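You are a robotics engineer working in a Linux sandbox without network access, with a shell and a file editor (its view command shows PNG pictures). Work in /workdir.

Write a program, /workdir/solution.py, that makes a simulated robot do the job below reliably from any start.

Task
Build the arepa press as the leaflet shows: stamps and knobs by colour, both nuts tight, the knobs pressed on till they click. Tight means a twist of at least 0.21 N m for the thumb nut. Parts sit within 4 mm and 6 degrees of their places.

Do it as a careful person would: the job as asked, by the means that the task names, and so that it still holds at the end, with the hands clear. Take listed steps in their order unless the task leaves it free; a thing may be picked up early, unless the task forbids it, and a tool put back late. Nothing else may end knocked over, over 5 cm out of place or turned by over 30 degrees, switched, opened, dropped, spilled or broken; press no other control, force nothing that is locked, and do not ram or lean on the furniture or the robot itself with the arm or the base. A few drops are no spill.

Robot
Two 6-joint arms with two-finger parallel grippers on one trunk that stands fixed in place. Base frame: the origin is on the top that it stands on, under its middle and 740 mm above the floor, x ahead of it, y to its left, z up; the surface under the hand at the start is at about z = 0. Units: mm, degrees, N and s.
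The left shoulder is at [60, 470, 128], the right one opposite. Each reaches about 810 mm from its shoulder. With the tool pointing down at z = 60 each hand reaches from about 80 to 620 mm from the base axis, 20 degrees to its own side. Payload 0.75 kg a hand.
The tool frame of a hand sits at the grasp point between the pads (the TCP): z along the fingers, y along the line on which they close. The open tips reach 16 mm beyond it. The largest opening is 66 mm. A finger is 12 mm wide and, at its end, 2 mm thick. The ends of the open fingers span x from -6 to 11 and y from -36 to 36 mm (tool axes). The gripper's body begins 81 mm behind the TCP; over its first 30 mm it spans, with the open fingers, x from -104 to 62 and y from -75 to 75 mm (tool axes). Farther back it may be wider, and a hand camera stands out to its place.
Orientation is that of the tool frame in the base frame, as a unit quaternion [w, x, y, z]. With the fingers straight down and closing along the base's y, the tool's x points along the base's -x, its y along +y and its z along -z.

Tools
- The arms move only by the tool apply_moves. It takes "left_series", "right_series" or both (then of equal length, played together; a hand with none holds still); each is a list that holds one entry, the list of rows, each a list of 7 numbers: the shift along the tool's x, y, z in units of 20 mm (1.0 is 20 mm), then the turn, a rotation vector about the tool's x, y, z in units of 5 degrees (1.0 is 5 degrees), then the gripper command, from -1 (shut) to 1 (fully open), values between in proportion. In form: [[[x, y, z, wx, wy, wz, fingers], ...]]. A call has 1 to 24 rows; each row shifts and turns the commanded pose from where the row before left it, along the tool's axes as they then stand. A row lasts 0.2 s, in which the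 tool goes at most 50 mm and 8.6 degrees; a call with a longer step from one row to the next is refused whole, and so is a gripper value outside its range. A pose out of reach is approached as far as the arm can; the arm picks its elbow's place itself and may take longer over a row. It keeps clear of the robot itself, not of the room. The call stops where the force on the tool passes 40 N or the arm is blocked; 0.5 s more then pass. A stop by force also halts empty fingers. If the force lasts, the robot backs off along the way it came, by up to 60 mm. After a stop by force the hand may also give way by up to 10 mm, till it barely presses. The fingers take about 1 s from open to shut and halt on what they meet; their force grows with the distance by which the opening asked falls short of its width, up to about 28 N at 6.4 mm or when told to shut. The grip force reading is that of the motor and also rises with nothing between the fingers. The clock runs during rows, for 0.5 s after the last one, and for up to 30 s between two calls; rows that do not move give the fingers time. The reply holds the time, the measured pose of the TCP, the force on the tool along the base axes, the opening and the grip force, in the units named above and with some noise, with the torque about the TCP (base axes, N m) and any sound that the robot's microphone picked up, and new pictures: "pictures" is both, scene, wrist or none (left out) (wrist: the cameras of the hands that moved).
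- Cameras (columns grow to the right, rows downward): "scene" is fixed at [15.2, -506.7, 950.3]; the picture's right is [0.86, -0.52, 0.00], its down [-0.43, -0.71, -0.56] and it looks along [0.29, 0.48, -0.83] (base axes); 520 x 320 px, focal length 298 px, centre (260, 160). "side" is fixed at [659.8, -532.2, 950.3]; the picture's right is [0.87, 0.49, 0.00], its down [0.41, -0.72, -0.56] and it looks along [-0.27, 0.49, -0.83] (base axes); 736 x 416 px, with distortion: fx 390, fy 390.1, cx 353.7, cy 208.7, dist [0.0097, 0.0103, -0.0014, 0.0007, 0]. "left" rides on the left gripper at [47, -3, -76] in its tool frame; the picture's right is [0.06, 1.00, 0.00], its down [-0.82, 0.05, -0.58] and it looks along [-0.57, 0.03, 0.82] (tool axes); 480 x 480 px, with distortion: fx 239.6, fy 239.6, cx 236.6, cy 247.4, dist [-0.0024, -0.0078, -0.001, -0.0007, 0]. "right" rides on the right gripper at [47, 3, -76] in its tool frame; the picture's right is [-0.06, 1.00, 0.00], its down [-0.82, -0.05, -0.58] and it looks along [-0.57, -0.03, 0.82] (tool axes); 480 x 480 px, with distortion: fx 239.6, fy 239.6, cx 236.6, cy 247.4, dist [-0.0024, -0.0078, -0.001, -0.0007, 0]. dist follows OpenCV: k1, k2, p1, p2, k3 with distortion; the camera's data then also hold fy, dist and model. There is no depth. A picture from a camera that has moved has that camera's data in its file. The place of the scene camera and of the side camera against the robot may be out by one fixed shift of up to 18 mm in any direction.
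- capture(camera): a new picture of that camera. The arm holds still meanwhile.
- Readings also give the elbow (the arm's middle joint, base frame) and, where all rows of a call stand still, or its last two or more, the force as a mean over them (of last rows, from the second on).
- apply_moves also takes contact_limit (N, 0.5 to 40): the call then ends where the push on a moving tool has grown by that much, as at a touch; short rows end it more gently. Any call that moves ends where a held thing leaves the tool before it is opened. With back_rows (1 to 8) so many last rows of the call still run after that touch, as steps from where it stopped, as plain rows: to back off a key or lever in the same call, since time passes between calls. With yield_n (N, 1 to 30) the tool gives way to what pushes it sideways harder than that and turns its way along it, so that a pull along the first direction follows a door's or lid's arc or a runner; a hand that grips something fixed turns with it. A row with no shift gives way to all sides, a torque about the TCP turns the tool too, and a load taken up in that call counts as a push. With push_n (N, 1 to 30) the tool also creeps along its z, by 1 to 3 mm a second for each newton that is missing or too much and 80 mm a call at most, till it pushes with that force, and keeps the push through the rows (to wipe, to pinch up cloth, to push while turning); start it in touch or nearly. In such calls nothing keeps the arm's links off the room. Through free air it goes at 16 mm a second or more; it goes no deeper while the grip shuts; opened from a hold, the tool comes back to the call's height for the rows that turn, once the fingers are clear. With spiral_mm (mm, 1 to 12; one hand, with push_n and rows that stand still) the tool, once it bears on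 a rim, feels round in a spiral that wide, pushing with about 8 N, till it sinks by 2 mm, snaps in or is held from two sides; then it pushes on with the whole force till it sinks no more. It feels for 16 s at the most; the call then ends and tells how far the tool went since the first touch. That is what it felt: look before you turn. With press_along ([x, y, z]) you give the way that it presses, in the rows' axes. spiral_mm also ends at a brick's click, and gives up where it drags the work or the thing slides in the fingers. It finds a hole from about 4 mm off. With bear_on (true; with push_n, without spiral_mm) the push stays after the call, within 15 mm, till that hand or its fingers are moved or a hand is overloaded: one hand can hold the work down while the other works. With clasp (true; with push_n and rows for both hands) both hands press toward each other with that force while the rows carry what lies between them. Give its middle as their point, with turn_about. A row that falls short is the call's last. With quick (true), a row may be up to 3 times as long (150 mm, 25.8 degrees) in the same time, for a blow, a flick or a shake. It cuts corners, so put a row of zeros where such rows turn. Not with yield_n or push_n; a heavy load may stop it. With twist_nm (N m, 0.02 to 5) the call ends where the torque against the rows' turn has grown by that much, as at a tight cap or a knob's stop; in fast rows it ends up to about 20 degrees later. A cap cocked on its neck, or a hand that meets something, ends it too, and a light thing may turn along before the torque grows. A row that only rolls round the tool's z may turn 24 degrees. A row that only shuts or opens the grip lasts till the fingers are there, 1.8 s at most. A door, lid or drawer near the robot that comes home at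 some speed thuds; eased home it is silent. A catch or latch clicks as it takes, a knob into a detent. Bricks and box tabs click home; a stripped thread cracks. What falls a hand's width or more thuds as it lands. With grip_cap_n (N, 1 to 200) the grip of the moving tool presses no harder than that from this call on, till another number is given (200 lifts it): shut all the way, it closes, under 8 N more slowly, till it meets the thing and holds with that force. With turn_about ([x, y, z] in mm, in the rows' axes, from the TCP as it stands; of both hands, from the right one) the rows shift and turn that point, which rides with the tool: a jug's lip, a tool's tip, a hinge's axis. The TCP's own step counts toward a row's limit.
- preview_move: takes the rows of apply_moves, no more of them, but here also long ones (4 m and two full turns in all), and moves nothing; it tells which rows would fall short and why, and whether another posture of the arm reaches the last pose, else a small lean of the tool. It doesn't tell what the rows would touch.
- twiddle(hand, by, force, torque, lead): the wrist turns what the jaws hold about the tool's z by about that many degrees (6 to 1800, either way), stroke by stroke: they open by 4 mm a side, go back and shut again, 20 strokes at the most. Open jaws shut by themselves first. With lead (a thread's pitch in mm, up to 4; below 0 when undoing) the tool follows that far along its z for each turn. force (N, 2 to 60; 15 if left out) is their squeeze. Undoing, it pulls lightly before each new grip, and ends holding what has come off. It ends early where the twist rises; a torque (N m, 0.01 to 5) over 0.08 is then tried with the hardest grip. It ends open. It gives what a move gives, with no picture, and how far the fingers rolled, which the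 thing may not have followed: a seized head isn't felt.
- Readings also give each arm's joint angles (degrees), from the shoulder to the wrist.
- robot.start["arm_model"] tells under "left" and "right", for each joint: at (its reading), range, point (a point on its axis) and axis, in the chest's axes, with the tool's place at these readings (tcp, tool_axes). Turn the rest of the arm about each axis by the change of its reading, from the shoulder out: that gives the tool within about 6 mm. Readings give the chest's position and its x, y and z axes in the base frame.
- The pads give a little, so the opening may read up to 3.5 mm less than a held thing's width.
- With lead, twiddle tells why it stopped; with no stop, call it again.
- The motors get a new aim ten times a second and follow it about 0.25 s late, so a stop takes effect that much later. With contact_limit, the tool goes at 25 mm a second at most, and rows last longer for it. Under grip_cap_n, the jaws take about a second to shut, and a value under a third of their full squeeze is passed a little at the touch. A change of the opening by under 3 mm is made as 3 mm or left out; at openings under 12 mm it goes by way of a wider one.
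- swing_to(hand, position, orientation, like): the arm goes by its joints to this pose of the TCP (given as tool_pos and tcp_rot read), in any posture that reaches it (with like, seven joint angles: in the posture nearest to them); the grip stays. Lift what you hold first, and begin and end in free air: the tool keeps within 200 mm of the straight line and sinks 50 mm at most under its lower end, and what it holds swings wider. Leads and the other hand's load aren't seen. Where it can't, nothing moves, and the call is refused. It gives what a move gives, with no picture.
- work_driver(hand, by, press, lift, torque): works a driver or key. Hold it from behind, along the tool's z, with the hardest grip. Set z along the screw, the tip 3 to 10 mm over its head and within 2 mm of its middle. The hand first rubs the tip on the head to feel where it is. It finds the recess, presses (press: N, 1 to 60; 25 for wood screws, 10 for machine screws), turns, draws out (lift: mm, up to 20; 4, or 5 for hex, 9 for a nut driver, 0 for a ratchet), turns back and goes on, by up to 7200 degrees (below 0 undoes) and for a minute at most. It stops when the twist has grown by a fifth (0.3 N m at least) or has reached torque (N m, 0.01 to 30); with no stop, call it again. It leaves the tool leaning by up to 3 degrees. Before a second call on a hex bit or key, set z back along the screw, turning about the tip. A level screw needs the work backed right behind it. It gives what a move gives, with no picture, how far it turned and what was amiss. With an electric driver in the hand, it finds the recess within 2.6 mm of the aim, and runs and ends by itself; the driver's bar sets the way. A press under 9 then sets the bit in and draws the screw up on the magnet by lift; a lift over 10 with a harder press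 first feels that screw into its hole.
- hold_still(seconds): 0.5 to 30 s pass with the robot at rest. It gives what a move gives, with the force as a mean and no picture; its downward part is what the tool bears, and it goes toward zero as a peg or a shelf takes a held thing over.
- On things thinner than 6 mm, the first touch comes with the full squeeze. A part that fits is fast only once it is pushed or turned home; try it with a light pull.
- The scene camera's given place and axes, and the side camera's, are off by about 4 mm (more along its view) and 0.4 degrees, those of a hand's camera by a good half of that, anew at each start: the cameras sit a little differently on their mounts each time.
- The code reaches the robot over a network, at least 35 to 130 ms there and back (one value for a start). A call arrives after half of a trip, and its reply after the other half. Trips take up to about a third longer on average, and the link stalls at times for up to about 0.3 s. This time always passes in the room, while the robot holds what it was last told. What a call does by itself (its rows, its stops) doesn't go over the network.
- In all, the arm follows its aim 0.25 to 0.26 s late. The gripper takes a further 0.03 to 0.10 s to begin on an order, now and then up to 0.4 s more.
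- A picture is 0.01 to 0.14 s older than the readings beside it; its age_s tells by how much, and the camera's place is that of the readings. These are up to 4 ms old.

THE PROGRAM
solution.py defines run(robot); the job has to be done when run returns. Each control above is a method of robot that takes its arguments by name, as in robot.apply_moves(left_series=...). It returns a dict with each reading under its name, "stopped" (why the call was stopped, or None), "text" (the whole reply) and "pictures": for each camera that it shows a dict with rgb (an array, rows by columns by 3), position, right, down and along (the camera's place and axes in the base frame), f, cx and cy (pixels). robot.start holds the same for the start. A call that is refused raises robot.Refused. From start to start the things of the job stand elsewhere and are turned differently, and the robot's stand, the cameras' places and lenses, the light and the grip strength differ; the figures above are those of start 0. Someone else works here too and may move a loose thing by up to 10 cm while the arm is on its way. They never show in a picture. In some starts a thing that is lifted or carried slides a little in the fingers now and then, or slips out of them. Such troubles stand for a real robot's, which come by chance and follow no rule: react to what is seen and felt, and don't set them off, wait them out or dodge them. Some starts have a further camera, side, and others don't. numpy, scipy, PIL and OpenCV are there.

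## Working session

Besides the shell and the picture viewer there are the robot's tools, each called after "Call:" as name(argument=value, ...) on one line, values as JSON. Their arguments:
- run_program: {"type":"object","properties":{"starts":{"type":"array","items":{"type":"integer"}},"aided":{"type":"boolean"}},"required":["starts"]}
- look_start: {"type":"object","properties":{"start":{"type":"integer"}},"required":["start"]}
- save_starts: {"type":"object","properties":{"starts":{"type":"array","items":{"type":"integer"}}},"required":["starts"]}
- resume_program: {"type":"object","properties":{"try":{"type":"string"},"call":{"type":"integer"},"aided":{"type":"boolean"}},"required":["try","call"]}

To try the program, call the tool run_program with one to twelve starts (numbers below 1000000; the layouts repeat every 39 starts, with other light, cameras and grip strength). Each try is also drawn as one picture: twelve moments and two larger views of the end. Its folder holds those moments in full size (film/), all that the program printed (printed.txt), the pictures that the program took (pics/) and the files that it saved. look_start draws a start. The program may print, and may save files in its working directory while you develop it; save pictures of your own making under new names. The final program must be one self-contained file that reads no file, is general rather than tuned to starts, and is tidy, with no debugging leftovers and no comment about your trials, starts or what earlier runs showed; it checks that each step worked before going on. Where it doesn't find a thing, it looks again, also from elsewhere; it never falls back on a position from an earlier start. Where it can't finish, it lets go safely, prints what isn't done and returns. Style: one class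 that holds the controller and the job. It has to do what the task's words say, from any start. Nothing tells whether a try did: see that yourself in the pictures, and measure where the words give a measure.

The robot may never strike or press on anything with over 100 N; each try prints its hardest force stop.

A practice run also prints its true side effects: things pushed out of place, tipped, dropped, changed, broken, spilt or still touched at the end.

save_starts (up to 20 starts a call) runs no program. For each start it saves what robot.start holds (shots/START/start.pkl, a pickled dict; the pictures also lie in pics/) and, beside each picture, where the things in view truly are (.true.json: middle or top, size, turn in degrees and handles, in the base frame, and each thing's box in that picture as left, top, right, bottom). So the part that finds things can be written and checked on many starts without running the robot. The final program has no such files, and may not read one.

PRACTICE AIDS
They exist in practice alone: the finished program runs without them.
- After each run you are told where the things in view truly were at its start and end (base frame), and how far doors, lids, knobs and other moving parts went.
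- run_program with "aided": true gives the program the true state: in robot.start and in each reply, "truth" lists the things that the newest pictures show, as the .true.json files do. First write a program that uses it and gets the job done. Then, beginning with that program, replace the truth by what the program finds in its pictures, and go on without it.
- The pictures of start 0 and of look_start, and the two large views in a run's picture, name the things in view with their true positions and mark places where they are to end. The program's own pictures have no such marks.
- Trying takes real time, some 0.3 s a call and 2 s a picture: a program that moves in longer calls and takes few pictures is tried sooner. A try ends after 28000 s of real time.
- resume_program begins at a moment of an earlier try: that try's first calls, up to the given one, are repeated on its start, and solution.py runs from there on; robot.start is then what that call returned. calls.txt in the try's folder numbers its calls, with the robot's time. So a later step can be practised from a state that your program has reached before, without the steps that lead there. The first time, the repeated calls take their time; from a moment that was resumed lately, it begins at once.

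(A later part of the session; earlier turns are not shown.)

Call:
run_program(starts=[0,1,2,3,4,5,6,7,8,9,10,11], aided=true)

```text
start 0: the program ran to its end; ended at 85 s after 44 calls; force stops 0; side effects: none; picture: runs/007_start0/film.png
truly, at the start (base frame, mm): arepa press bed middle [387.0, 14.0, 52.0], turned -90.0 degrees; mould ring middle [194.0, -387.0, 14.0], turned 111.0 degrees; yellow dough stamp middle [322.0, -366.0, 56.0], turned -45.0 degrees; mould ring middle [150.0, 39.0, 14.0], turned -46.0 degrees; red dough stamp middle [308.0, 297.0, 56.0], turned 58.0 degrees; mould ring middle [445.0, -293.0, 14.0], turned 0.0 degrees; green dough stamp middle [327.0, -489.0, 56.0], turned 97.0 degrees; mould ring middle [233.0, 400.0, 14.0], turned 136.0 degrees; blue dough stamp middle [328.0, 387.0, 56.0], turned 92.0 degrees; guide bridge middle [286.0, -50.0, 18.0], turned -90.0 degrees; spacer sleeve middle [641.0, 242.0, 28.0], turned 8.0 degrees; spacer sleeve middle [575.0, -190.0, 28.0], turned -130.0 degrees; yellow palm knob middle [602.0, 321.0, 15.0], turned -96.0 degrees; red palm knob middle [496.0, -386.0, 15.0], turned 80.0 degrees; green palm knob middle [486.0, 279.0, 15.0], turned 55.0 degrees; blue palm knob middle [579.0, -280.0, 15.0], turned 172.0 degrees
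truly, at the end (base frame, mm): arepa press bed middle [387.0, 14.0, 52.0], turned -90.0 degrees; mould ring middle [194.0, -387.0, 14.0], turned 111.0 degrees; yellow dough stamp middle [322.0, -366.0, 56.0], turned -45.0 degrees; mould ring middle [150.0, 39.0, 14.0], turned -46.0 degrees; red dough stamp middle [308.0, 297.0, 56.0], turned 58.0 degrees; mould ring middle [445.0, -293.0, 14.0], turned 0.0 degrees; green dough stamp middle [327.0, -489.0, 56.0], turned 97.0 degrees; mould ring middle [233.0, 400.0, 14.0], turned 136.0 degrees; blue dough stamp middle [328.0, 387.0, 56.0], turned 92.0 degrees; guide bridge middle [286.0, -50.0, 18.0], turned -90.0 degrees; spacer sleeve middle [641.0, 242.0, 28.0], turned 8.0 degrees; spacer sleeve middle [575.0, -190.0, 28.0], turned -130.0 degrees; yellow palm knob middle [602.0, 321.0, 15.0], turned -96.0 degrees; red palm knob middle [496.0, -386.0, 15.0], turned 80.0 degrees; green palm knob middle [486.0, 279.0, 15.0], turned 55.0 degrees; blue palm knob middle [579.0, -280.0, 15.0], turned 172.0 degrees

start 1: the program ran to its end; ended at 65 s after 32 calls; force stops 0; side effects: none; picture: runs/007_start1/film.png
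truly, at the start (base frame, mm): arepa press bed middle [418.0, -20.0, 52.0], turned -90.0 degrees; mould ring middle [559.0, -152.0, 14.0], turned 22.0 degrees; yellow dough stamp middle [214.0, -396.0, 56.0], turned 93.0 degrees; mould ring middle [177.0, 205.0, 14.0], turned 3.0 degrees; red dough stamp middle [331.0, 326.0, 56.0], turned -118.0 degrees; mould ring middle [214.0, -310.0, 14.0], turned 74.0 degrees; green dough stamp middle [381.0, -319.0, 56.0], turned 171.0 degrees; mould ring middle [624.0, 319.0, 14.0], turned -79.0 degrees; blue dough stamp middle [518.0, 382.0, 56.0], turned 7.0 degrees; guide bridge middle [271.0, -42.0, 18.0], turned -108.0 degrees; spacer sleeve middle [554.0, 240.0, 28.0], turned -123.0 degrees; spacer sleeve middle [533.0, 38.0, 28.0], turned -171.0 degrees; yellow palm knob middle [438.0, 229.0, 15.0], turned 103.0 degrees; red palm knob middle [565.0, -318.0, 15.0], turned 81.0 degrees; green palm knob middle [500.0, 235.0, 15.0], turned -90.0 degrees; blue palm knob middle [481.0, -288.0, 15.0], turned 118.0 degrees
truly, at the end (base frame, mm): arepa press bed middle [418.0, -20.0, 52.0], turned -90.0 degrees; mould ring middle [559.0, -152.0, 14.0], turned 22.0 degrees; yellow dough stamp middle [214.0, -396.0, 56.0], turned 93.0 degrees; mould ring middle [177.0, 205.0, 14.0], turned 3.0 degrees; red dough stamp middle [331.0, 326.0, 56.0], turned -118.0 degrees; mould ring middle [214.0, -310.0, 14.0], turned 74.0 degrees; green dough stamp middle [381.0, -319.0, 56.0], turned 171.0 degrees; mould ring middle [624.0, 319.0, 14.0], turned -79.0 degrees; blue dough stamp middle [518.0, 382.0, 56.0], turned 7.0 degrees; guide bridge middle [271.0, -42.0, 18.0], turned -108.0 degrees; spacer sleeve middle [554.0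, 240.0, 28.0], turned -123.0 degrees; spacer sleeve middle [533.0, 38.0, 28.0], turned -171.0 degrees; yellow palm knob middle [438.0, 229.0, 15.0], turned 103.0 degrees; red palm knob middle [565.0, -318.0, 15.0], turned 81.0 degrees; green palm knob middle [500.0, 235.0, 15.0], turned -90.0 degrees; blue palm knob middle [481.0, -288.0, 15.0], turned 118.0 degrees

start 2: the program ran to its end; ended at 61 s after 32 calls; force stops 0; side effects: none; picture: runs/007_start2/film.png
truly, at the start (base frame, mm): arepa press bed middle [412.0, -93.0, 52.0], turned -99.0 degrees; mould ring middle [567.0, -342.0, 14.0], turned 143.0 degrees; yellow dough stamp middle [355.0, -520.0, 56.0], turned 87.0 degrees; mould ring middle [209.0, 81.0, 14.0], turned -112.0 degrees; red dough stamp middle [232.0, 269.0, 56.0], turned -81.0 degrees; mould ring middle [359.0, -387.0, 14.0], turned 3.0 degrees; green dough stamp middle [438.0, -535.0, 56.0], turned -149.0 degrees; mould ring middle [311.0, 145.0, 14.0], turned 84.0 degrees; blue dough stamp middle [405.0, 237.0, 56.0], turned 77.0 degrees; guide bridge middle [277.0, -228.0, 18.0], turned -89.0 degrees; spacer sleeve middle [500.0, 281.0, 28.0], turned 71.0 degrees; spacer sleeve middle [578.0, -418.0, 28.0], turned -105.0 degrees; yellow palm knob middle [466.0, 343.0, 15.0], turned 16.0 degrees; red palm knob middle [498.0, -457.0, 15.0], turned -120.0 degrees; green palm knob middle [540.0, 210.0, 15.0], turned -30.0 degrees; blue palm knob middle [431.0, -333.0, 15.0], turned 27.0 degrees
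truly, at the end (base frame, mm): arepa press bed middle [412.0, -93.0, 52.0], turned -99.0 degrees; mould ring middle [567.0, -342.0, 14.0], turned 143.0 degrees; yellow dough stamp middle [355.0, -520.0, 56.0], turned 87.0 degrees; mould ring middle [209.0, 81.0, 14.0], turned -112.0 degrees; red dough stamp middle [232.0, 269.0, 56.0], turned -81.0 degrees; mould ring middle [359.0, -387.0, 14.0], turned 3.0 degrees; green dough stamp middle [438.0, -535.0, 56.0], turned -149.0 degrees; mould ring middle [311.0, 145.0, 14.0], turned 84.0 degrees; blue dough stamp middle [405.0, 237.0, 56.0], turned 77.0 degrees; guide bridge middle [277.0, -228.0, 18.0], turned -89.0 degrees; spacer sleeve middle [500.0, 281.0, 28.0], turned 71.0 degrees; spacer sleeve middle [578.0, -418.0, 28.0], turned -105.0 degrees; yellow palm knob middle [466.0, 343.0, 15.0], turned 16.0 degrees; red palm knob middle [498.0, -457.0, 15.0], turned -120.0 degrees; green palm knob middle [540.0, 210.0, 15.0], turned -30.0 degrees; blue palm knob middle [431.0, -333.0, 15.0], turned 27.0 degrees

start 3: the program ran to its end; ended at 63 s after 32 calls; force stops 0; side effects: none; picture: runs/007_start3/film.png
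truly, at the start (base frame, mm): arepa press bed middle [305.0, -90.0, 52.0], turned -89.0 degrees; mould ring middle [295.0, -426.0, 14.0], turned -179.0 degrees; yellow dough stamp middle [211.0, -521.0, 56.0], turned 144.0 degrees; mould ring middle [6.0, 153.0, 14.0], turned 4.0 degrees; red dough stamp middle [186.0, 168.0, 56.0], turned 70.0 degrees; mould ring middle [515.0, -403.0, 14.0], turned 31.0 degrees; green dough stamp middle [330.0, -567.0, 56.0], turned 79.0 degrees; mould ring middle [407.0, 99.0, 14.0], turned -179.0 degrees; blue dough stamp middle [362.0, 261.0, 56.0], turned 73.0 degrees; guide bridge middle [95.0, -108.0, 17.0], turned -86.0 degrees; spacer sleeve middle [255.0, 217.0, 28.0], turned 98.0 degrees; spacer sleeve middle [431.0, -157.0, 28.0], turned 93.0 degrees; yellow palm knob middle [556.0, 187.0, 15.0], turned 98.0 degrees; red palm knob middle [410.0, -371.0, 15.0], turned -58.0 degrees; green palm knob middle [344.0, 182.0, 15.0], turned 39.0 degrees; blue palm knob middle [223.0, -325.0, 15.0], turned -64.0 degrees
truly, at the end (base frame, mm): arepa press bed middle [305.0, -90.0, 52.0], turned -89.0 degrees; mould ring middle [295.0, -426.0, 14.0], turned -179.0 degrees; yellow dough stamp middle [211.0, -521.0, 56.0], turned 144.0 degrees; mould ring middle [6.0, 153.0, 14.0], turned 4.0 degrees; red dough stamp middle [186.0, 168.0, 56.0], turned 70.0 degrees; mould ring middle [515.0, -403.0, 14.0], turned 31.0 degrees; green dough stamp middle [330.0, -567.0, 56.0], turned 79.0 degrees; mould ring middle [407.0, 99.0, 14.0], turned -179.0 degrees; blue dough stamp middle [362.0, 261.0, 56.0], turned 73.0 degrees; guide bridge middle [95.0, -108.0, 17.0], turned -86.0 degrees; spacer sleeve middle [255.0, 217.0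, 28.0], turned 98.0 degrees; spacer sleeve middle [431.0, -157.0, 28.0], turned 93.0 degrees; yellow palm knob middle [556.0, 187.0, 15.0], turned 98.0 degrees; red palm knob middle [410.0, -371.0, 15.0], turned -58.0 degrees; green palm knob middle [344.0, 182.0, 15.0], turned 39.0 degrees; blue palm knob middle [223.0, -325.0, 15.0], turned -64.0 degrees

start 4: the program ran to its end; ended at 62 s after 32 calls; force stops 0; side effects: none; picture: runs/007_start4/film.png
truly, at the start (base frame, mm): arepa press bed middle [418.0, -120.0, 52.0], turned -90.0 degrees; mould ring middle [331.0, -559.0, 14.0], turned 178.0 degrees; yellow dough stamp middle [206.0, -412.0, 56.0], turned -1.0 degrees; mould ring middle [310.0, 38.0, 14.0], turned -105.0 degrees; red dough stamp middle [389.0, 313.0, 56.0], turned -49.0 degrees; mould ring middle [312.0, -269.0, 14.0], turned -23.0 degrees; green dough stamp middle [359.0, -446.0, 56.0], turned -4.0 degrees; mould ring middle [537.0, 29.0, 14.0], turned -32.0 degrees; blue dough stamp middle [353.0, 206.0, 56.0], turned 88.0 degrees; guide bridge middle [150.0, 22.0, 6.0], turned 109.0 degrees; spacer sleeve middle [631.0, 139.0, 28.0], turned -10.0 degrees; spacer sleeve middle [177.0, -196.0, 28.0], turned 113.0 degrees; yellow palm knob middle [474.0, 111.0, 15.0], turned -14.0 degrees; red palm knob middle [440.0, -451.0, 15.0], turned -28.0 degrees; green palm knob middle [560.0, 137.0, 15.0], turned 18.0 degrees; blue palm knob middle [629.0, -410.0, 15.0], turned -158.0 degrees
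truly, at the end (base frame, mm): arepa press bed middle [418.0, -120.0, 52.0], turned -90.0 degrees; mould ring middle [331.0, -559.0, 14.0], turned 178.0 degrees; yellow dough stamp middle [206.0, -412.0, 56.0], turned -1.0 degrees; mould ring middle [310.0, 38.0, 14.0], turned -105.0 degrees; red dough stamp middle [389.0, 313.0, 56.0], turned -49.0 degrees; mould ring middle [312.0, -269.0, 14.0], turned -23.0 degrees; green dough stamp middle [359.0, -446.0, 56.0], turned -4.0 degrees; mould ring middle [537.0, 29.0, 14.0], turned -32.0 degrees; blue dough stamp middle [353.0, 206.0, 56.0], turned 88.0 degrees; guide bridge middle [150.0, 22.0, 6.0], turned 109.0 degrees; spacer sleeve middle [631.0, 139.0, 28.0], turned -10.0 degrees; spacer sleeve middle [177.0, -196.0, 28.0], turned 113.0 degrees; yellow palm knob middle [474.0, 111.0, 15.0], turned -14.0 degrees; red palm knob middle [440.0, -451.0, 15.0], turned -28.0 degrees; green palm knob middle [560.0, 137.0, 15.0], turned 18.0 degrees; blue palm knob middle [629.0, -410.0, 15.0], turned -158.0 degrees

start 5: the program ran to its end; ended at 64 s after 32 calls; force stops 0; side effects: none; picture: runs/007_start5/film.png
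truly, at the start (base frame, mm): arepa press bed middle [424.0, -95.0, 52.0], turned -92.0 degrees; mould ring middle [672.0, -392.0, 14.0], turned -11.0 degrees; yellow dough stamp middle [189.0, -395.0, 56.0], turned 156.0 degrees; mould ring middle [404.0, 174.0, 14.0], turned -122.0 degrees; red dough stamp middle [311.0, 177.0, 56.0], turned -56.0 degrees; mould ring middle [313.0, -353.0, 14.0], turned 59.0 degrees; green dough stamp middle [450.0, -529.0, 56.0], turned -57.0 degrees; mould ring middle [182.0, 149.0, 14.0], turned 176.0 degrees; blue dough stamp middle [381.0, 282.0, 56.0], turned -98.0 degrees; guide bridge middle [212.0, -78.0, 6.0], turned -79.0 degrees; spacer sleeve middle [485.0, 304.0, 28.0], turned 30.0 degrees; spacer sleeve middle [301.0, -509.0, 28.0], turned -91.0 degrees; yellow palm knob middle [531.0, 234.0, 15.0], turned -159.0 degrees; red palm knob middle [547.0, -372.0, 15.0], turned 177.0 degrees; green palm knob middle [545.0, 87.0, 15.0], turned -27.0 degrees; blue palm knob middle [303.0, -258.0, 15.0], turned 11.0 degrees
truly, at the end (base frame, mm): arepa press bed middle [424.0, -95.0, 52.0], turned -92.0 degrees; mould ring middle [672.0, -392.0, 14.0], turned -11.0 degrees; yellow dough stamp middle [189.0, -395.0, 56.0], turned 156.0 degrees; mould ring middle [404.0, 174.0, 14.0], turned -122.0 degrees; red dough stamp middle [311.0, 177.0, 56.0], turned -56.0 degrees; mould ring middle [313.0, -353.0, 14.0], turned 59.0 degrees; green dough stamp middle [450.0, -529.0, 56.0], turned -57.0 degrees; mould ring middle [182.0, 149.0, 14.0], turned 176.0 degrees; blue dough stamp middle [381.0, 282.0, 56.0], turned -98.0 degrees; guide bridge middle [212.0, -78.0, 6.0], turned -79.0 degrees; spacer sleeve middle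 [485.0, 304.0, 28.0], turned 30.0 degrees; spacer sleeve middle [301.0, -509.0, 28.0], turned -91.0 degrees; yellow palm knob middle [531.0, 234.0, 15.0], turned -159.0 degrees; red palm knob middle [547.0, -372.0, 15.0], turned 177.0 degrees; green palm knob middle [545.0, 87.0, 15.0], turned -27.0 degrees; blue palm knob middle [303.0, -258.0, 15.0], turned 11.0 degrees

start 6: the program ran to its end; ended at 60 s after 32 calls; force stops 0; side effects: none; picture: runs/007_start6/film.png
truly, at the start (base frame, mm): arepa press bed middle [406.0, -42.0, 52.0], turned -93.0 degrees; mould ring middle [115.0, -166.0, 14.0], turned 162.0 degrees; yellow dough stamp middle [285.0, -219.0, 56.0], turned -28.0 degrees; mould ring middle [542.0, 377.0, 14.0], turned 47.0 degrees; red dough stamp middle [145.0, 228.0, 56.0], turned 176.0 degrees; mould ring middle [378.0, -432.0, 14.0], turned 27.0 degrees; green dough stamp middle [489.0, -427.0, 56.0], turned -68.0 degrees; mould ring middle [447.0, 319.0, 14.0], turned 146.0 degrees; blue dough stamp middle [351.0, 307.0, 56.0], turned 150.0 degrees; guide bridge middle [262.0, 31.0, 18.0], turned -93.0 degrees; spacer sleeve middle [278.0, 282.0, 28.0], turned 150.0 degrees; spacer sleeve middle [464.0, -294.0, 28.0], turned 78.0 degrees; yellow palm knob middle [336.0, 388.0, 15.0], turned 88.0 degrees; red palm knob middle [636.0, -341.0, 15.0], turned -157.0 degrees; green palm knob middle [393.0, 207.0, 15.0], turned -131.0 degrees; blue palm knob middle [512.0, -212.0, 15.0], turned 4.0 degrees
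truly, at the end (base frame, mm): arepa press bed middle [406.0, -42.0, 52.0], turned -93.0 degrees; mould ring middle [115.0, -166.0, 14.0], turned 162.0 degrees; yellow dough stamp middle [285.0, -219.0, 56.0], turned -28.0 degrees; mould ring middle [542.0, 377.0, 14.0], turned 47.0 degrees; red dough stamp middle [145.0, 228.0, 56.0], turned 176.0 degrees; mould ring middle [378.0, -432.0, 14.0], turned 27.0 degrees; green dough stamp middle [489.0, -427.0, 56.0], turned -68.0 degrees; mould ring middle [447.0, 319.0, 14.0], turned 146.0 degrees; blue dough stamp middle [351.0, 307.0, 56.0], turned 150.0 degrees; guide bridge middle [262.0, 31.0, 18.0], turned -93.0 degrees; spacer sleeve middle [278.0, 282.0, 28.0], turned 150.0 degrees; spacer sleeve middle [464.0, -294.0, 28.0], turned 78.0 degrees; yellow palm knob middle [336.0, 388.0, 15.0], turned 88.0 degrees; red palm knob middle [636.0, -341.0, 15.0], turned -157.0 degrees; green palm knob middle [393.0, 207.0, 15.0], turned -131.0 degrees; blue palm knob middle [512.0, -212.0, 15.0], turned 4.0 degrees

start 7: the program ran to its end; ended at 63 s after 32 calls; force stops 0; side effects: none; picture: runs/007_start7/film.png
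truly, at the start (base frame, mm): arepa press bed middle [407.0, -25.0, 52.0], turned -87.0 degrees; mould ring middle [169.0, -241.0, 14.0], turned -2.0 degrees; yellow dough stamp middle [207.0, -465.0, 56.0], turned 179.0 degrees; mould ring middle [154.0, -14.0, 14.0], turned -45.0 degrees; red dough stamp middle [279.0, 297.0, 56.0], turned -118.0 degrees; mould ring middle [446.0, -334.0, 14.0], turned 15.0 degrees; green dough stamp middle [388.0, -480.0, 56.0], turned 10.0 degrees; mould ring middle [268.0, 157.0, 14.0], turned -59.0 degrees; blue dough stamp middle [396.0, 227.0, 56.0], turned 83.0 degrees; guide bridge middle [272.0, -109.0, 18.0], turned -86.0 degrees; spacer sleeve middle [368.0, 284.0, 28.0], turned 99.0 degrees; spacer sleeve middle [593.0, -174.0, 28.0], turned -70.0 degrees; yellow palm knob middle [572.0, 281.0, 15.0], turned -69.0 degrees; red palm knob middle [505.0, -504.0, 15.0], turned -149.0 degrees; green palm knob middle [523.0, 46.0, 15.0], turned 3.0 degrees; blue palm knob middle [531.0, -241.0, 15.0], turned 91.0 degrees
truly, at the end (base frame, mm): arepa press bed middle [407.0, -25.0, 52.0], turned -87.0 degrees; mould ring middle [169.0, -241.0, 14.0], turned -2.0 degrees; yellow dough stamp middle [207.0, -465.0, 56.0], turned 179.0 degrees; mould ring middle [154.0, -14.0, 14.0], turned -45.0 degrees; red dough stamp middle [279.0, 297.0, 56.0], turned -118.0 degrees; mould ring middle [446.0, -334.0, 14.0], turned 15.0 degrees; green dough stamp middle [388.0, -480.0, 56.0], turned 10.0 degrees; mould ring middle [268.0, 157.0, 14.0], turned -59.0 degrees; blue dough stamp middle [396.0, 227.0, 56.0], turned 83.0 degrees; guide bridge middle [272.0, -109.0, 18.0], turned -86.0 degrees; spacer sleeve middle [368.0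, 284.0, 28.0], turned 99.0 degrees; spacer sleeve middle [593.0, -174.0, 28.0], turned -70.0 degrees; yellow palm knob middle [572.0, 281.0, 15.0], turned -69.0 degrees; red palm knob middle [505.0, -504.0, 15.0], turned -149.0 degrees; green palm knob middle [523.0, 46.0, 15.0], turned 3.0 degrees; blue palm knob middle [531.0, -241.0, 15.0], turned 91.0 degrees

start 8: the program ran to its end; ended at 103 s after 52 calls; force stops 0; side effects: none; picture: runs/007_start8/film.png
truly, at the start (base frame, mm): arepa press bed middle [399.0, -138.0, 52.0], turned -90.0 degrees; mould ring middle [474.0, -575.0, 14.0], turned -117.0 degrees; yellow dough stamp middle [186.0, -388.0, 56.0], turned -5.0 degrees; mould ring middle [358.0, 307.0, 14.0], turned 41.0 degrees; red dough stamp middle [227.0, 257.0, 56.0], turned 21.0 degrees; mould ring middle [209.0, -289.0, 14.0], turned 132.0 degrees; green dough stamp middle [378.0, -399.0, 56.0], turned 64.0 degrees; mould ring middle [476.0, 336.0, 14.0], turned -13.0 degrees; blue dough stamp middle [299.0, 91.0, 56.0], turned -171.0 degrees; guide bridge middle [195.0, 10.0, 6.0], turned -88.0 degrees; spacer sleeve middle [499.0, 4.0, 28.0], turned 51.0 degrees; spacer sleeve middle [536.0, -292.0, 28.0], turned -177.0 degrees; yellow palm knob middle [571.0, 216.0, 15.0], turned -174.0 degrees; red palm knob middle [453.0, -366.0, 15.0], turned 32.0 degrees; green palm knob middle [450.0, 161.0, 15.0], turned -5.0 degrees; blue palm knob middle [543.0, -357.0, 15.0], turned -82.0 degrees
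truly, at the end (base frame, mm): arepa press bed middle [399.0, -138.0, 52.0], turned -90.0 degrees; mould ring middle [474.0, -575.0, 14.0], turned -117.0 degrees; yellow dough stamp middle [186.0, -388.0, 56.0], turned -5.0 degrees; mould ring middle [358.0, 307.0, 14.0], turned 41.0 degrees; red dough stamp middle [227.0, 257.0, 56.0], turned 21.0 degrees; mould ring middle [209.0, -289.0, 14.0], turned 132.0 degrees; green dough stamp middle [378.0, -399.0, 56.0], turned 64.0 degrees; mould ring middle [446.0, 279.0, 14.0], turned -14.0 degrees; blue dough stamp middle [299.0, 91.0, 56.0], turned -171.0 degrees; guide bridge middle [195.0, 10.0, 6.0], turned -88.0 degrees; spacer sleeve middle [499.0, 4.0, 28.0], turned 51.0 degrees; spacer sleeve middle [536.0, -292.0, 28.0], turned -177.0 degrees; yellow palm knob middle [571.0, 216.0, 15.0], turned -174.0 degrees; red palm knob middle [453.0, -366.0, 15.0], turned 32.0 degrees; green palm knob middle [450.0, 161.0, 15.0], turned -5.0 degrees; blue palm knob middle [543.0, -357.0, 15.0], turned -82.0 degrees

start 9: the program ran to its end; ended at 61 s after 32 calls; force stops 0; side effects: none; picture: runs/007_start9/film.png
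truly, at the start (base frame, mm): arepa press bed middle [394.0, -98.0, 52.0], turned -89.0 degrees; mould ring middle [279.0, -351.0, 14.0], turned 59.0 degrees; yellow dough stamp middle [291.0, -489.0, 56.0], turned 55.0 degrees; mould ring middle [246.0, 111.0, 14.0], turned 81.0 degrees; red dough stamp middle [384.0, 197.0, 56.0], turned 106.0 degrees; mould ring middle [469.0, -333.0, 14.0], turned -101.0 degrees; green dough stamp middle [378.0, -541.0, 56.0], turned -36.0 degrees; mould ring middle [105.0, 126.0, 14.0], turned -180.0 degrees; blue dough stamp middle [472.0, 294.0, 56.0], turned 119.0 degrees; guide bridge middle [209.0, -115.0, 14.0], turned -120.0 degrees; spacer sleeve middle [524.0, 26.0, 28.0], turned -152.0 degrees; spacer sleeve middle [570.0, -146.0, 28.0], turned -73.0 degrees; yellow palm knob middle [464.0, 151.0, 15.0], turned 7.0 degrees; red palm knob middle [529.0, -500.0, 15.0], turned -154.0 degrees; green palm knob middle [565.0, 88.0, 15.0], turned 80.0 degrees; blue palm knob middle [548.0, -342.0, 15.0], turned -139.0 degrees
truly, at the end (base frame, mm): arepa press bed middle [394.0, -98.0, 52.0], turned -89.0 degrees; mould ring middle [279.0, -351.0, 14.0], turned 59.0 degrees; yellow dough stamp middle [291.0, -489.0, 56.0], turned 55.0 degrees; mould ring middle [246.0, 111.0, 14.0], turned 81.0 degrees; red dough stamp middle [384.0, 197.0, 56.0], turned 106.0 degrees; mould ring middle [469.0, -333.0, 14.0], turned -101.0 degrees; green dough stamp middle [378.0, -541.0, 56.0], turned -36.0 degrees; mould ring middle [105.0, 126.0, 14.0], turned -180.0 degrees; blue dough stamp middle [472.0, 294.0, 56.0], turned 119.0 degrees; guide bridge middle [209.0, -115.0, 14.0], turned -120.0 degrees; spacer sleeve middle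 [524.0, 26.0, 28.0], turned -152.0 degrees; spacer sleeve middle [570.0, -146.0, 28.0], turned -73.0 degrees; yellow palm knob middle [464.0, 151.0, 15.0], turned 7.0 degrees; red palm knob middle [529.0, -500.0, 15.0], turned -154.0 degrees; green palm knob middle [565.0, 88.0, 15.0], turned 80.0 degrees; blue palm knob middle [548.0, -342.0, 15.0], turned -139.0 degrees

start 10: the program ran to its end; ended at 62 s after 32 calls; force stops 0; side effects: none; picture: runs/007_start10/film.png
truly, at the start (base frame, mm): arepa press bed middle [463.0, -33.0, 52.0], turned -91.0 degrees; mould ring middle [592.0, -302.0, 14.0], turned -23.0 degrees; yellow dough stamp middle [170.0, -360.0, 56.0], turned -160.0 degrees; mould ring middle [268.0, 237.0, 14.0], turned -41.0 degrees; red dough stamp middle [284.0, 348.0, 56.0], turned -117.0 degrees; mould ring middle [552.0, -457.0, 14.0], turned -87.0 degrees; green dough stamp middle [324.0, -339.0, 56.0], turned -144.0 degrees; mould ring middle [485.0, 413.0, 14.0], turned -171.0 degrees; blue dough stamp middle [378.0, 237.0, 56.0], turned -59.0 degrees; guide bridge middle [255.0, -7.0, 14.0], turned -54.0 degrees; spacer sleeve middle [527.0, 228.0, 28.0], turned -13.0 degrees; spacer sleeve middle [255.0, -301.0, 28.0], turned -171.0 degrees; yellow palm knob middle [448.0, 345.0, 15.0], turned -2.0 degrees; red palm knob middle [352.0, -267.0, 15.0], turned -168.0 degrees; green palm knob middle [553.0, 319.0, 15.0], turned -153.0 degrees; blue palm knob middle [438.0, -278.0, 15.0], turned -28.0 degrees
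truly, at the end (base frame, mm): arepa press bed middle [463.0, -33.0, 52.0], turned -91.0 degrees; mould ring middle [592.0, -302.0, 14.0], turned -23.0 degrees; yellow dough stamp middle [170.0, -360.0, 56.0], turned -160.0 degrees; mould ring middle [268.0, 237.0, 14.0], turned -41.0 degrees; red dough stamp middle [284.0, 348.0, 56.0], turned -117.0 degrees; mould ring middle [552.0, -457.0, 14.0], turned -87.0 degrees; green dough stamp middle [324.0, -339.0, 56.0], turned -144.0 degrees; mould ring middle [485.0, 413.0, 14.0], turned -171.0 degrees; blue dough stamp middle [378.0, 237.0, 56.0], turned -59.0 degrees; guide bridge middle [255.0, -7.0, 14.0], turned -54.0 degrees; spacer sleeve middle [527.0, 228.0, 28.0], turned -13.0 degrees; spacer sleeve middle [255.0, -301.0, 28.0], turned -171.0 degrees; yellow palm knob middle [448.0, 345.0, 15.0], turned -2.0 degrees; red palm knob middle [352.0, -267.0, 15.0], turned -168.0 degrees; green palm knob middle [553.0, 319.0, 15.0], turned -153.0 degrees; blue palm knob middle [438.0, -278.0, 15.0], turned -28.0 degrees

start 11: the program ran to its end; ended at 60 s after 32 calls; force stops 0; side effects: none; picture: runs/007_start11/film.png
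truly, at the start (base frame, mm): arepa press bed middle [440.0, -88.0, 52.0], turned -94.0 degrees; mould ring middle [158.0, -213.0, 14.0], turned 23.0 degrees; yellow dough stamp middle [195.0, -410.0, 56.0], turned 175.0 degrees; mould ring middle [145.0, -103.0, 14.0], turned 128.0 degrees; red dough stamp middle [269.0, 312.0, 56.0], turned -103.0 degrees; mould ring middle [440.0, -580.0, 14.0], turned 80.0 degrees; green dough stamp middle [348.0, -432.0, 56.0], turned 92.0 degrees; mould ring middle [143.0, 124.0, 14.0], turned 135.0 degrees; blue dough stamp middle [318.0, 217.0, 56.0], turned -154.0 degrees; guide bridge middle [307.0, -78.0, 18.0], turned -80.0 degrees; spacer sleeve middle [543.0, 137.0, 28.0], turned 164.0 degrees; spacer sleeve middle [452.0, -398.0, 28.0], turned 82.0 degrees; yellow palm knob middle [567.0, 272.0, 15.0], turned -176.0 degrees; red palm knob middle [410.0, -478.0, 15.0], turned 0.0 degrees; green palm knob middle [434.0, 163.0, 15.0], turned 22.0 degrees; blue palm knob middle [514.0, -361.0, 15.0], turned -82.0 degrees
truly, at the end (base frame, mm): arepa press bed middle [440.0, -88.0, 52.0], turned -94.0 degrees; mould ring middle [158.0, -213.0, 14.0], turned 23.0 degrees; yellow dough stamp middle [195.0, -410.0, 56.0], turned 175.0 degrees; mould ring middle [145.0, -103.0, 14.0], turned 128.0 degrees; red dough stamp middle [269.0, 312.0, 56.0], turned -103.0 degrees; mould ring middle [440.0, -580.0, 14.0], turned 80.0 degrees; green dough stamp middle [348.0, -432.0, 56.0], turned 92.0 degrees; mould ring middle [143.0, 124.0, 14.0], turned 135.0 degrees; blue dough stamp middle [318.0, 217.0, 56.0], turned -154.0 degrees; guide bridge middle [307.0, -78.0, 18.0], turned -80.0 degrees; spacer sleeve middle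 [543.0, 137.0, 28.0], turned 164.0 degrees; spacer sleeve middle [452.0, -398.0, 28.0], turned 82.0 degrees; yellow palm knob middle [567.0, 272.0, 15.0], turned -176.0 degrees; red palm knob middle [410.0, -478.0, 15.0], turned 0.0 degrees; green palm knob middle [434.0, 163.0, 15.0], turned 22.0 degrees; blue palm knob middle [514.0, -361.0, 15.0], turned -82.0 degrees
```

```bash
cd /workdir; ls; cat kin.py; cat tools.py; cat dev_base.py
```

```text
c2.py
c3.py
c4.py
calib.py
dev_base.py
e.py
kin.py
pics
runs
shots
solution.py
start0
tmp
tools.py
import numpy as np, cv2
from math import radians, degrees, sin, cos, atan2, acos, hypot, pi
def rot(v): return cv2.Rodrigues(np.asarray(v,float))[0]
def rotvec(R): 
    from scipy.spatial.transform import Rotation
    return Rotation.from_matrix(R).as_rotvec()
def Rz(a): c,s=cos(a),sin(a); return np.array([[c,-s,0],[s,c,0],[0,0,1.]])
def Ry(a): c,s=cos(a),sin(a); return np.array([[c,0,s],[0,1.,0],[-s,0,c]])
def Rx(a): c,s=cos(a),sin(a); return np.array([[1.,0,0],[0,c,-s],[0,s,c]])
def pose(R,p):
    T=np.eye(4); T[:3,:3]=R; T[:3,3]=p; return T
def Rq(q):
    from scipy.spatial.transform import Rotation
    return Rotation.from_quat([q[1],q[2],q[3],q[0]]).as_matrix()
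def down(yaw,pitch=0):
    "pitch>0: fingers lean toward the yaw direction (away from the camera side)"
    return Rz(radians(yaw))@Ry(radians(-pitch))@np.diag([-1.,1,-1])
TOOL=np.array([[0,0,1.],[0,1,0],[-1,0,0]])
class Arm:
    def __init__(s,m,chest):
        k=[0,1,3,4,5,6]
        P=np.array(m['point'])[k]+chest; A=np.array(m['axis'])[k]; tcp=np.array(m['tcp'])+chest
        s.S=P[1]; s.L=[np.linalg.norm(P[2]-P[1]),np.linalg.norm(P[4]-P[2]),np.linalg.norm(tcp-P[4])]
        R=np.array(m['tool_axes']).T
        a=s.ik(pose(R,tcp)); _,pts,ax=s.fk(a,True)
        s.sign=np.sign((ax*A).sum(1)); s.off=np.radians(np.array(m['at'])[k])-s.sign*a
        rg=(np.radians(np.array(m['range'])[k])-s.off[:,None])*s.sign[:,None]
        s.lo,s.hi=rg.min(1),rg.max(1)
    def canon(s,q): return (np.radians(np.array(q)[[0,1,3,4,5,6]])-s.off)*s.sign
    def fk(s,a,full=False):
        R0=Rz(a[0]); R1=R0@Ry(a[1]); E=s.S+R1[:,0]*s.L[0]; R2=R1@Ry(a[2]); W=E+R2[:,0]*s.L[1]
        R3=R2@Rx(a[3]); R4=R3@Ry(a[4]); R5=R4@Rx(a[5]); T=pose(R5@TOOL,W+R5[:,0]*s.L[2])
        if not full: return T
        return T,np.array([s.S,s.S,E,W,W,W]),np.array([R0[:,2],R1[:,1],R2[:,1],R2[:,0],R4[:,1],R5[:,0]])
    def jac(s,a):
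        T,p,ax=s.fk(a,True); return np.vstack([np.cross(ax,T[:3,3]-p).T,ax.T])
    def ik(s,T):
        w=T[:3,3]-T[:3,2]*s.L[2]-s.S; d=np.linalg.norm(w); l1,l2=s.L[:2]
        if d>=l1+l2: return None
        a0=atan2(w[1],w[0]); a2=acos((d*d-l1*l1-l2*l2)/(2*l1*l2))
        a1=-atan2(w[2],hypot(w[0],w[1]))-atan2(l2*sin(a2),l1+l2*cos(a2))
        M=(Rz(a0)@Ry(a1+a2)).T@T[:3,:3]@TOOL.T
        return np.array([a0,a1,a2,atan2(M[1,0],-M[2,0]),acos(np.clip(M[0,0],-1,1)),atan2(M[0,1],M[0,2])])
import pickle, json, numpy as np, cv2
from PIL import Image
def load(s): return pickle.load(open(f'/workdir/shots/{s}/start.pkl','rb'))
def truth(s):
    import glob
    out={}
    T=json.load(open(f'/workdir/shots/{s}/pics/000_scene.true.json'))['things']
    return T
def sheet(ims, cols, fn, scale=1):
    h=max(i.shape[0] for i in ims); w=max(i.shape[1] for i in ims)
    rows=(len(ims)+cols-1)//cols
    S=np.zeros((rows*h,cols*w,3),np.uint8)
    for k,i in enumerate(ims):
        S[k//cols*h:k//cols*h+i.shape[0],k%cols*w:k%cols*w+i.shape[1]]=i
    if scale!=1: S=cv2.resize(S,None,fx=scale,fy=scale,interpolation=cv2.INTER_CUBIC)
    Image.fromarray(S).save(fn)
from kin import *
np.set_printoptions(suppress=True,precision=2,linewidth=200)
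def camT(c): 
    R=np.array([c['right'],c['down'],c['along']]).T; u,_,v=np.linalg.svd(R); return pose(u@v,c['position'])
def Kof(c): return np.array([[c['f'],0,c['cx']],[0,c.get('fy',c['f']),c['cy']],[0,0,1.]])
def proj(c,T,P):
    P=np.asarray(P,float); X=(P.reshape(-1,3)-T[:3,3])@T[:3,:3]
    z=np.maximum(X[:,2],1e-3); x,y=X[:,0]/z,X[:,1]/z
    k1,k2,p1,p2,k3=c.get('dist',np.zeros(5)); r2=np.minimum(x*x+y*y,3); g=1+k1*r2+k2*r2*r2+k3*r2**3
    u=x*g+2*p1*x*y+p2*(r2+2*x*x); v=y*g+p1*(r2+2*y*y)+2*p2*x*y
    return np.stack([c['f']*u+c['cx'],c.get('fy',c['f'])*v+c['cy']],-1).reshape(P.shape[:-1]+(2,))
def rectify(c,T,B,z,xr,yr,s):
    X,Y=np.meshgrid(np.arange(xr[0],xr[1],1/s),np.arange(yr[1],yr[0],-1/s))
    P=np.stack([X,Y,np.full_like(X,z)],-1)@B[:3,:3].T+B[:3,3]
    uv=proj(c,T,P).astype(np.float32)
    return cv2.remap(c['rgb'],uv[...,0],uv[...,1],cv2.INTER_CUBIC)
def bedT(t): return pose(Rz(radians(t['yaw'])),[t['centre'][0],t['centre'][1],0])
import pickle, time
np.set_printoptions(suppress=True,precision=2,linewidth=200)
class C:
    def __init__(s,robot):
        s.r=robot; s.last=robot.start; s.log=[]
        s.arm={h:Arm(robot.start['arm_model'][h],np.array([0,0,128.])) for h in('left','right')}
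        s.cmd={h:s.meas(h) for h in s.arm}
        s.g={'left':1,'right':1}
    def meas(s,h): return pose(Rq(s.last[h+'_tcp_rot']),s.last[h+'_tool_pos'])
    def play(s,h,Ts,pic='none',tag='',**k):
        rows=[];T=s.cmd[h]
        for N in Ts:
            rows.append([float(v) for v in [*(T[:3,:3].T@(N[:3,3]-T[:3,3])/20),*(np.degrees(rotvec(T[:3,:3].T@N[:3,:3]))/5),s.g[h]]]); T=N
        for i in range(0,len(rows),24):
            o=s.r.apply_moves(**{h+'_series':[rows[i:i+24]]},pictures=pic if i+24>=len(rows) else 'none',**k)
            if o['stopped'] or 'reach' in o['text']: print(o['stopped'],[l for l in o['text'].split('\n') if 'reach' in l])
        s.cmd[h]=T; s.last=o
        s.log.append((h,T,tag,o))
        return o
    def goq(s,h,T,pic='none',tag='',**k):
        A=s.arm[h]; a0=A.ik(s.cmd[h]); a1=A.ik(T)
        n=1
        while True:
            Ts=[A.fk(a0+(a1-a0)*i/n) for i in range(n+1)]
            if all(np.linalg.norm(P[:3,3]-Q[:3,3])<40 and np.linalg.norm(rotvec(P[:3,:3].T@Q[:3,:3]))<.14 for P,Q in zip(Ts,Ts[1:])): break
            n+=1
        return s.play(h,Ts[1:]+[Ts[-1]],pic,tag,**k)
    def line(s,h,T,pic='none',tag='',step=30,**k):
        T0=s.cmd[h]; rv=rotvec(T0[:3,:3].T@T[:3,:3]); d=T[:3,3]-T0[:3,3]
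        n=int(max(1,np.ceil(np.linalg.norm(d)/step),np.ceil(np.linalg.norm(rv)/.14)))
        return s.play(h,[pose(T0[:3,:3]@rot(rv*i/n),T0[:3,3]+d*i/n) for i in range(1,n+1)],pic,tag,**k)
    def ok(s,h,T,m=15):
        A=s.arm[h]; a=A.ik(T)
        return a is not None and a[2]>radians(m) and (a>A.lo+.1).all() and (a<A.hi-.1).all()
    def am(s,h):
        A=s.arm[h]; a=A.canon(s.last[h+'_joint angles']); T=A.fk(a); M=s.meas(h); J=A.jac(a)
        W=np.array([1/.12]*3+[1/.0012]*3); e=np.r_[M[:3,3]-T[:3,3],rotvec(M[:3,:3]@T[:3,:3].T)]
        return a+np.linalg.lstsq(np.vstack([J*W[:,None],np.eye(6)/.001]),np.r_[e*W,np.zeros(6)],rcond=None)[0]
    BAND=np.radians([.1,1.0,.42,.25,.3,.2])
    def servo(s,h,T,pic='none',hold=0):
        A=s.arm[h]; a=s.am(h); t=A.ik(T); lag=s.lag.setdefault(h,np.zeros(6))
        d=t-a; want=np.where(abs(d)>np.radians([.02,.04,.04,.08,.08,.1]),np.sign(d)*np.maximum(s.BAND,np.sign(d)*lag),lag)
        s.cmd[h]=A.fk(a+lag); N=A.fk(t+want)
        n=int(max(1,np.ceil(np.linalg.norm(N[:3,3]-s.cmd[h][:3,3])/25),np.ceil(abs(d).max()/.1)))
        s.play(h,[A.fk(a+lag+(t+want-a-lag)*i/n) for i in range(1,n+1)]+[N]*hold,pic,'servo')
        b=s.am(h); s.lag[h]=np.clip(t+want-b,-1.6*s.BAND-.002,1.6*s.BAND+.002)
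        return s.meas(h)[:3,3]-T[:3,3],np.degrees(b-t),np.degrees(t+want-b)
    lag={}
```

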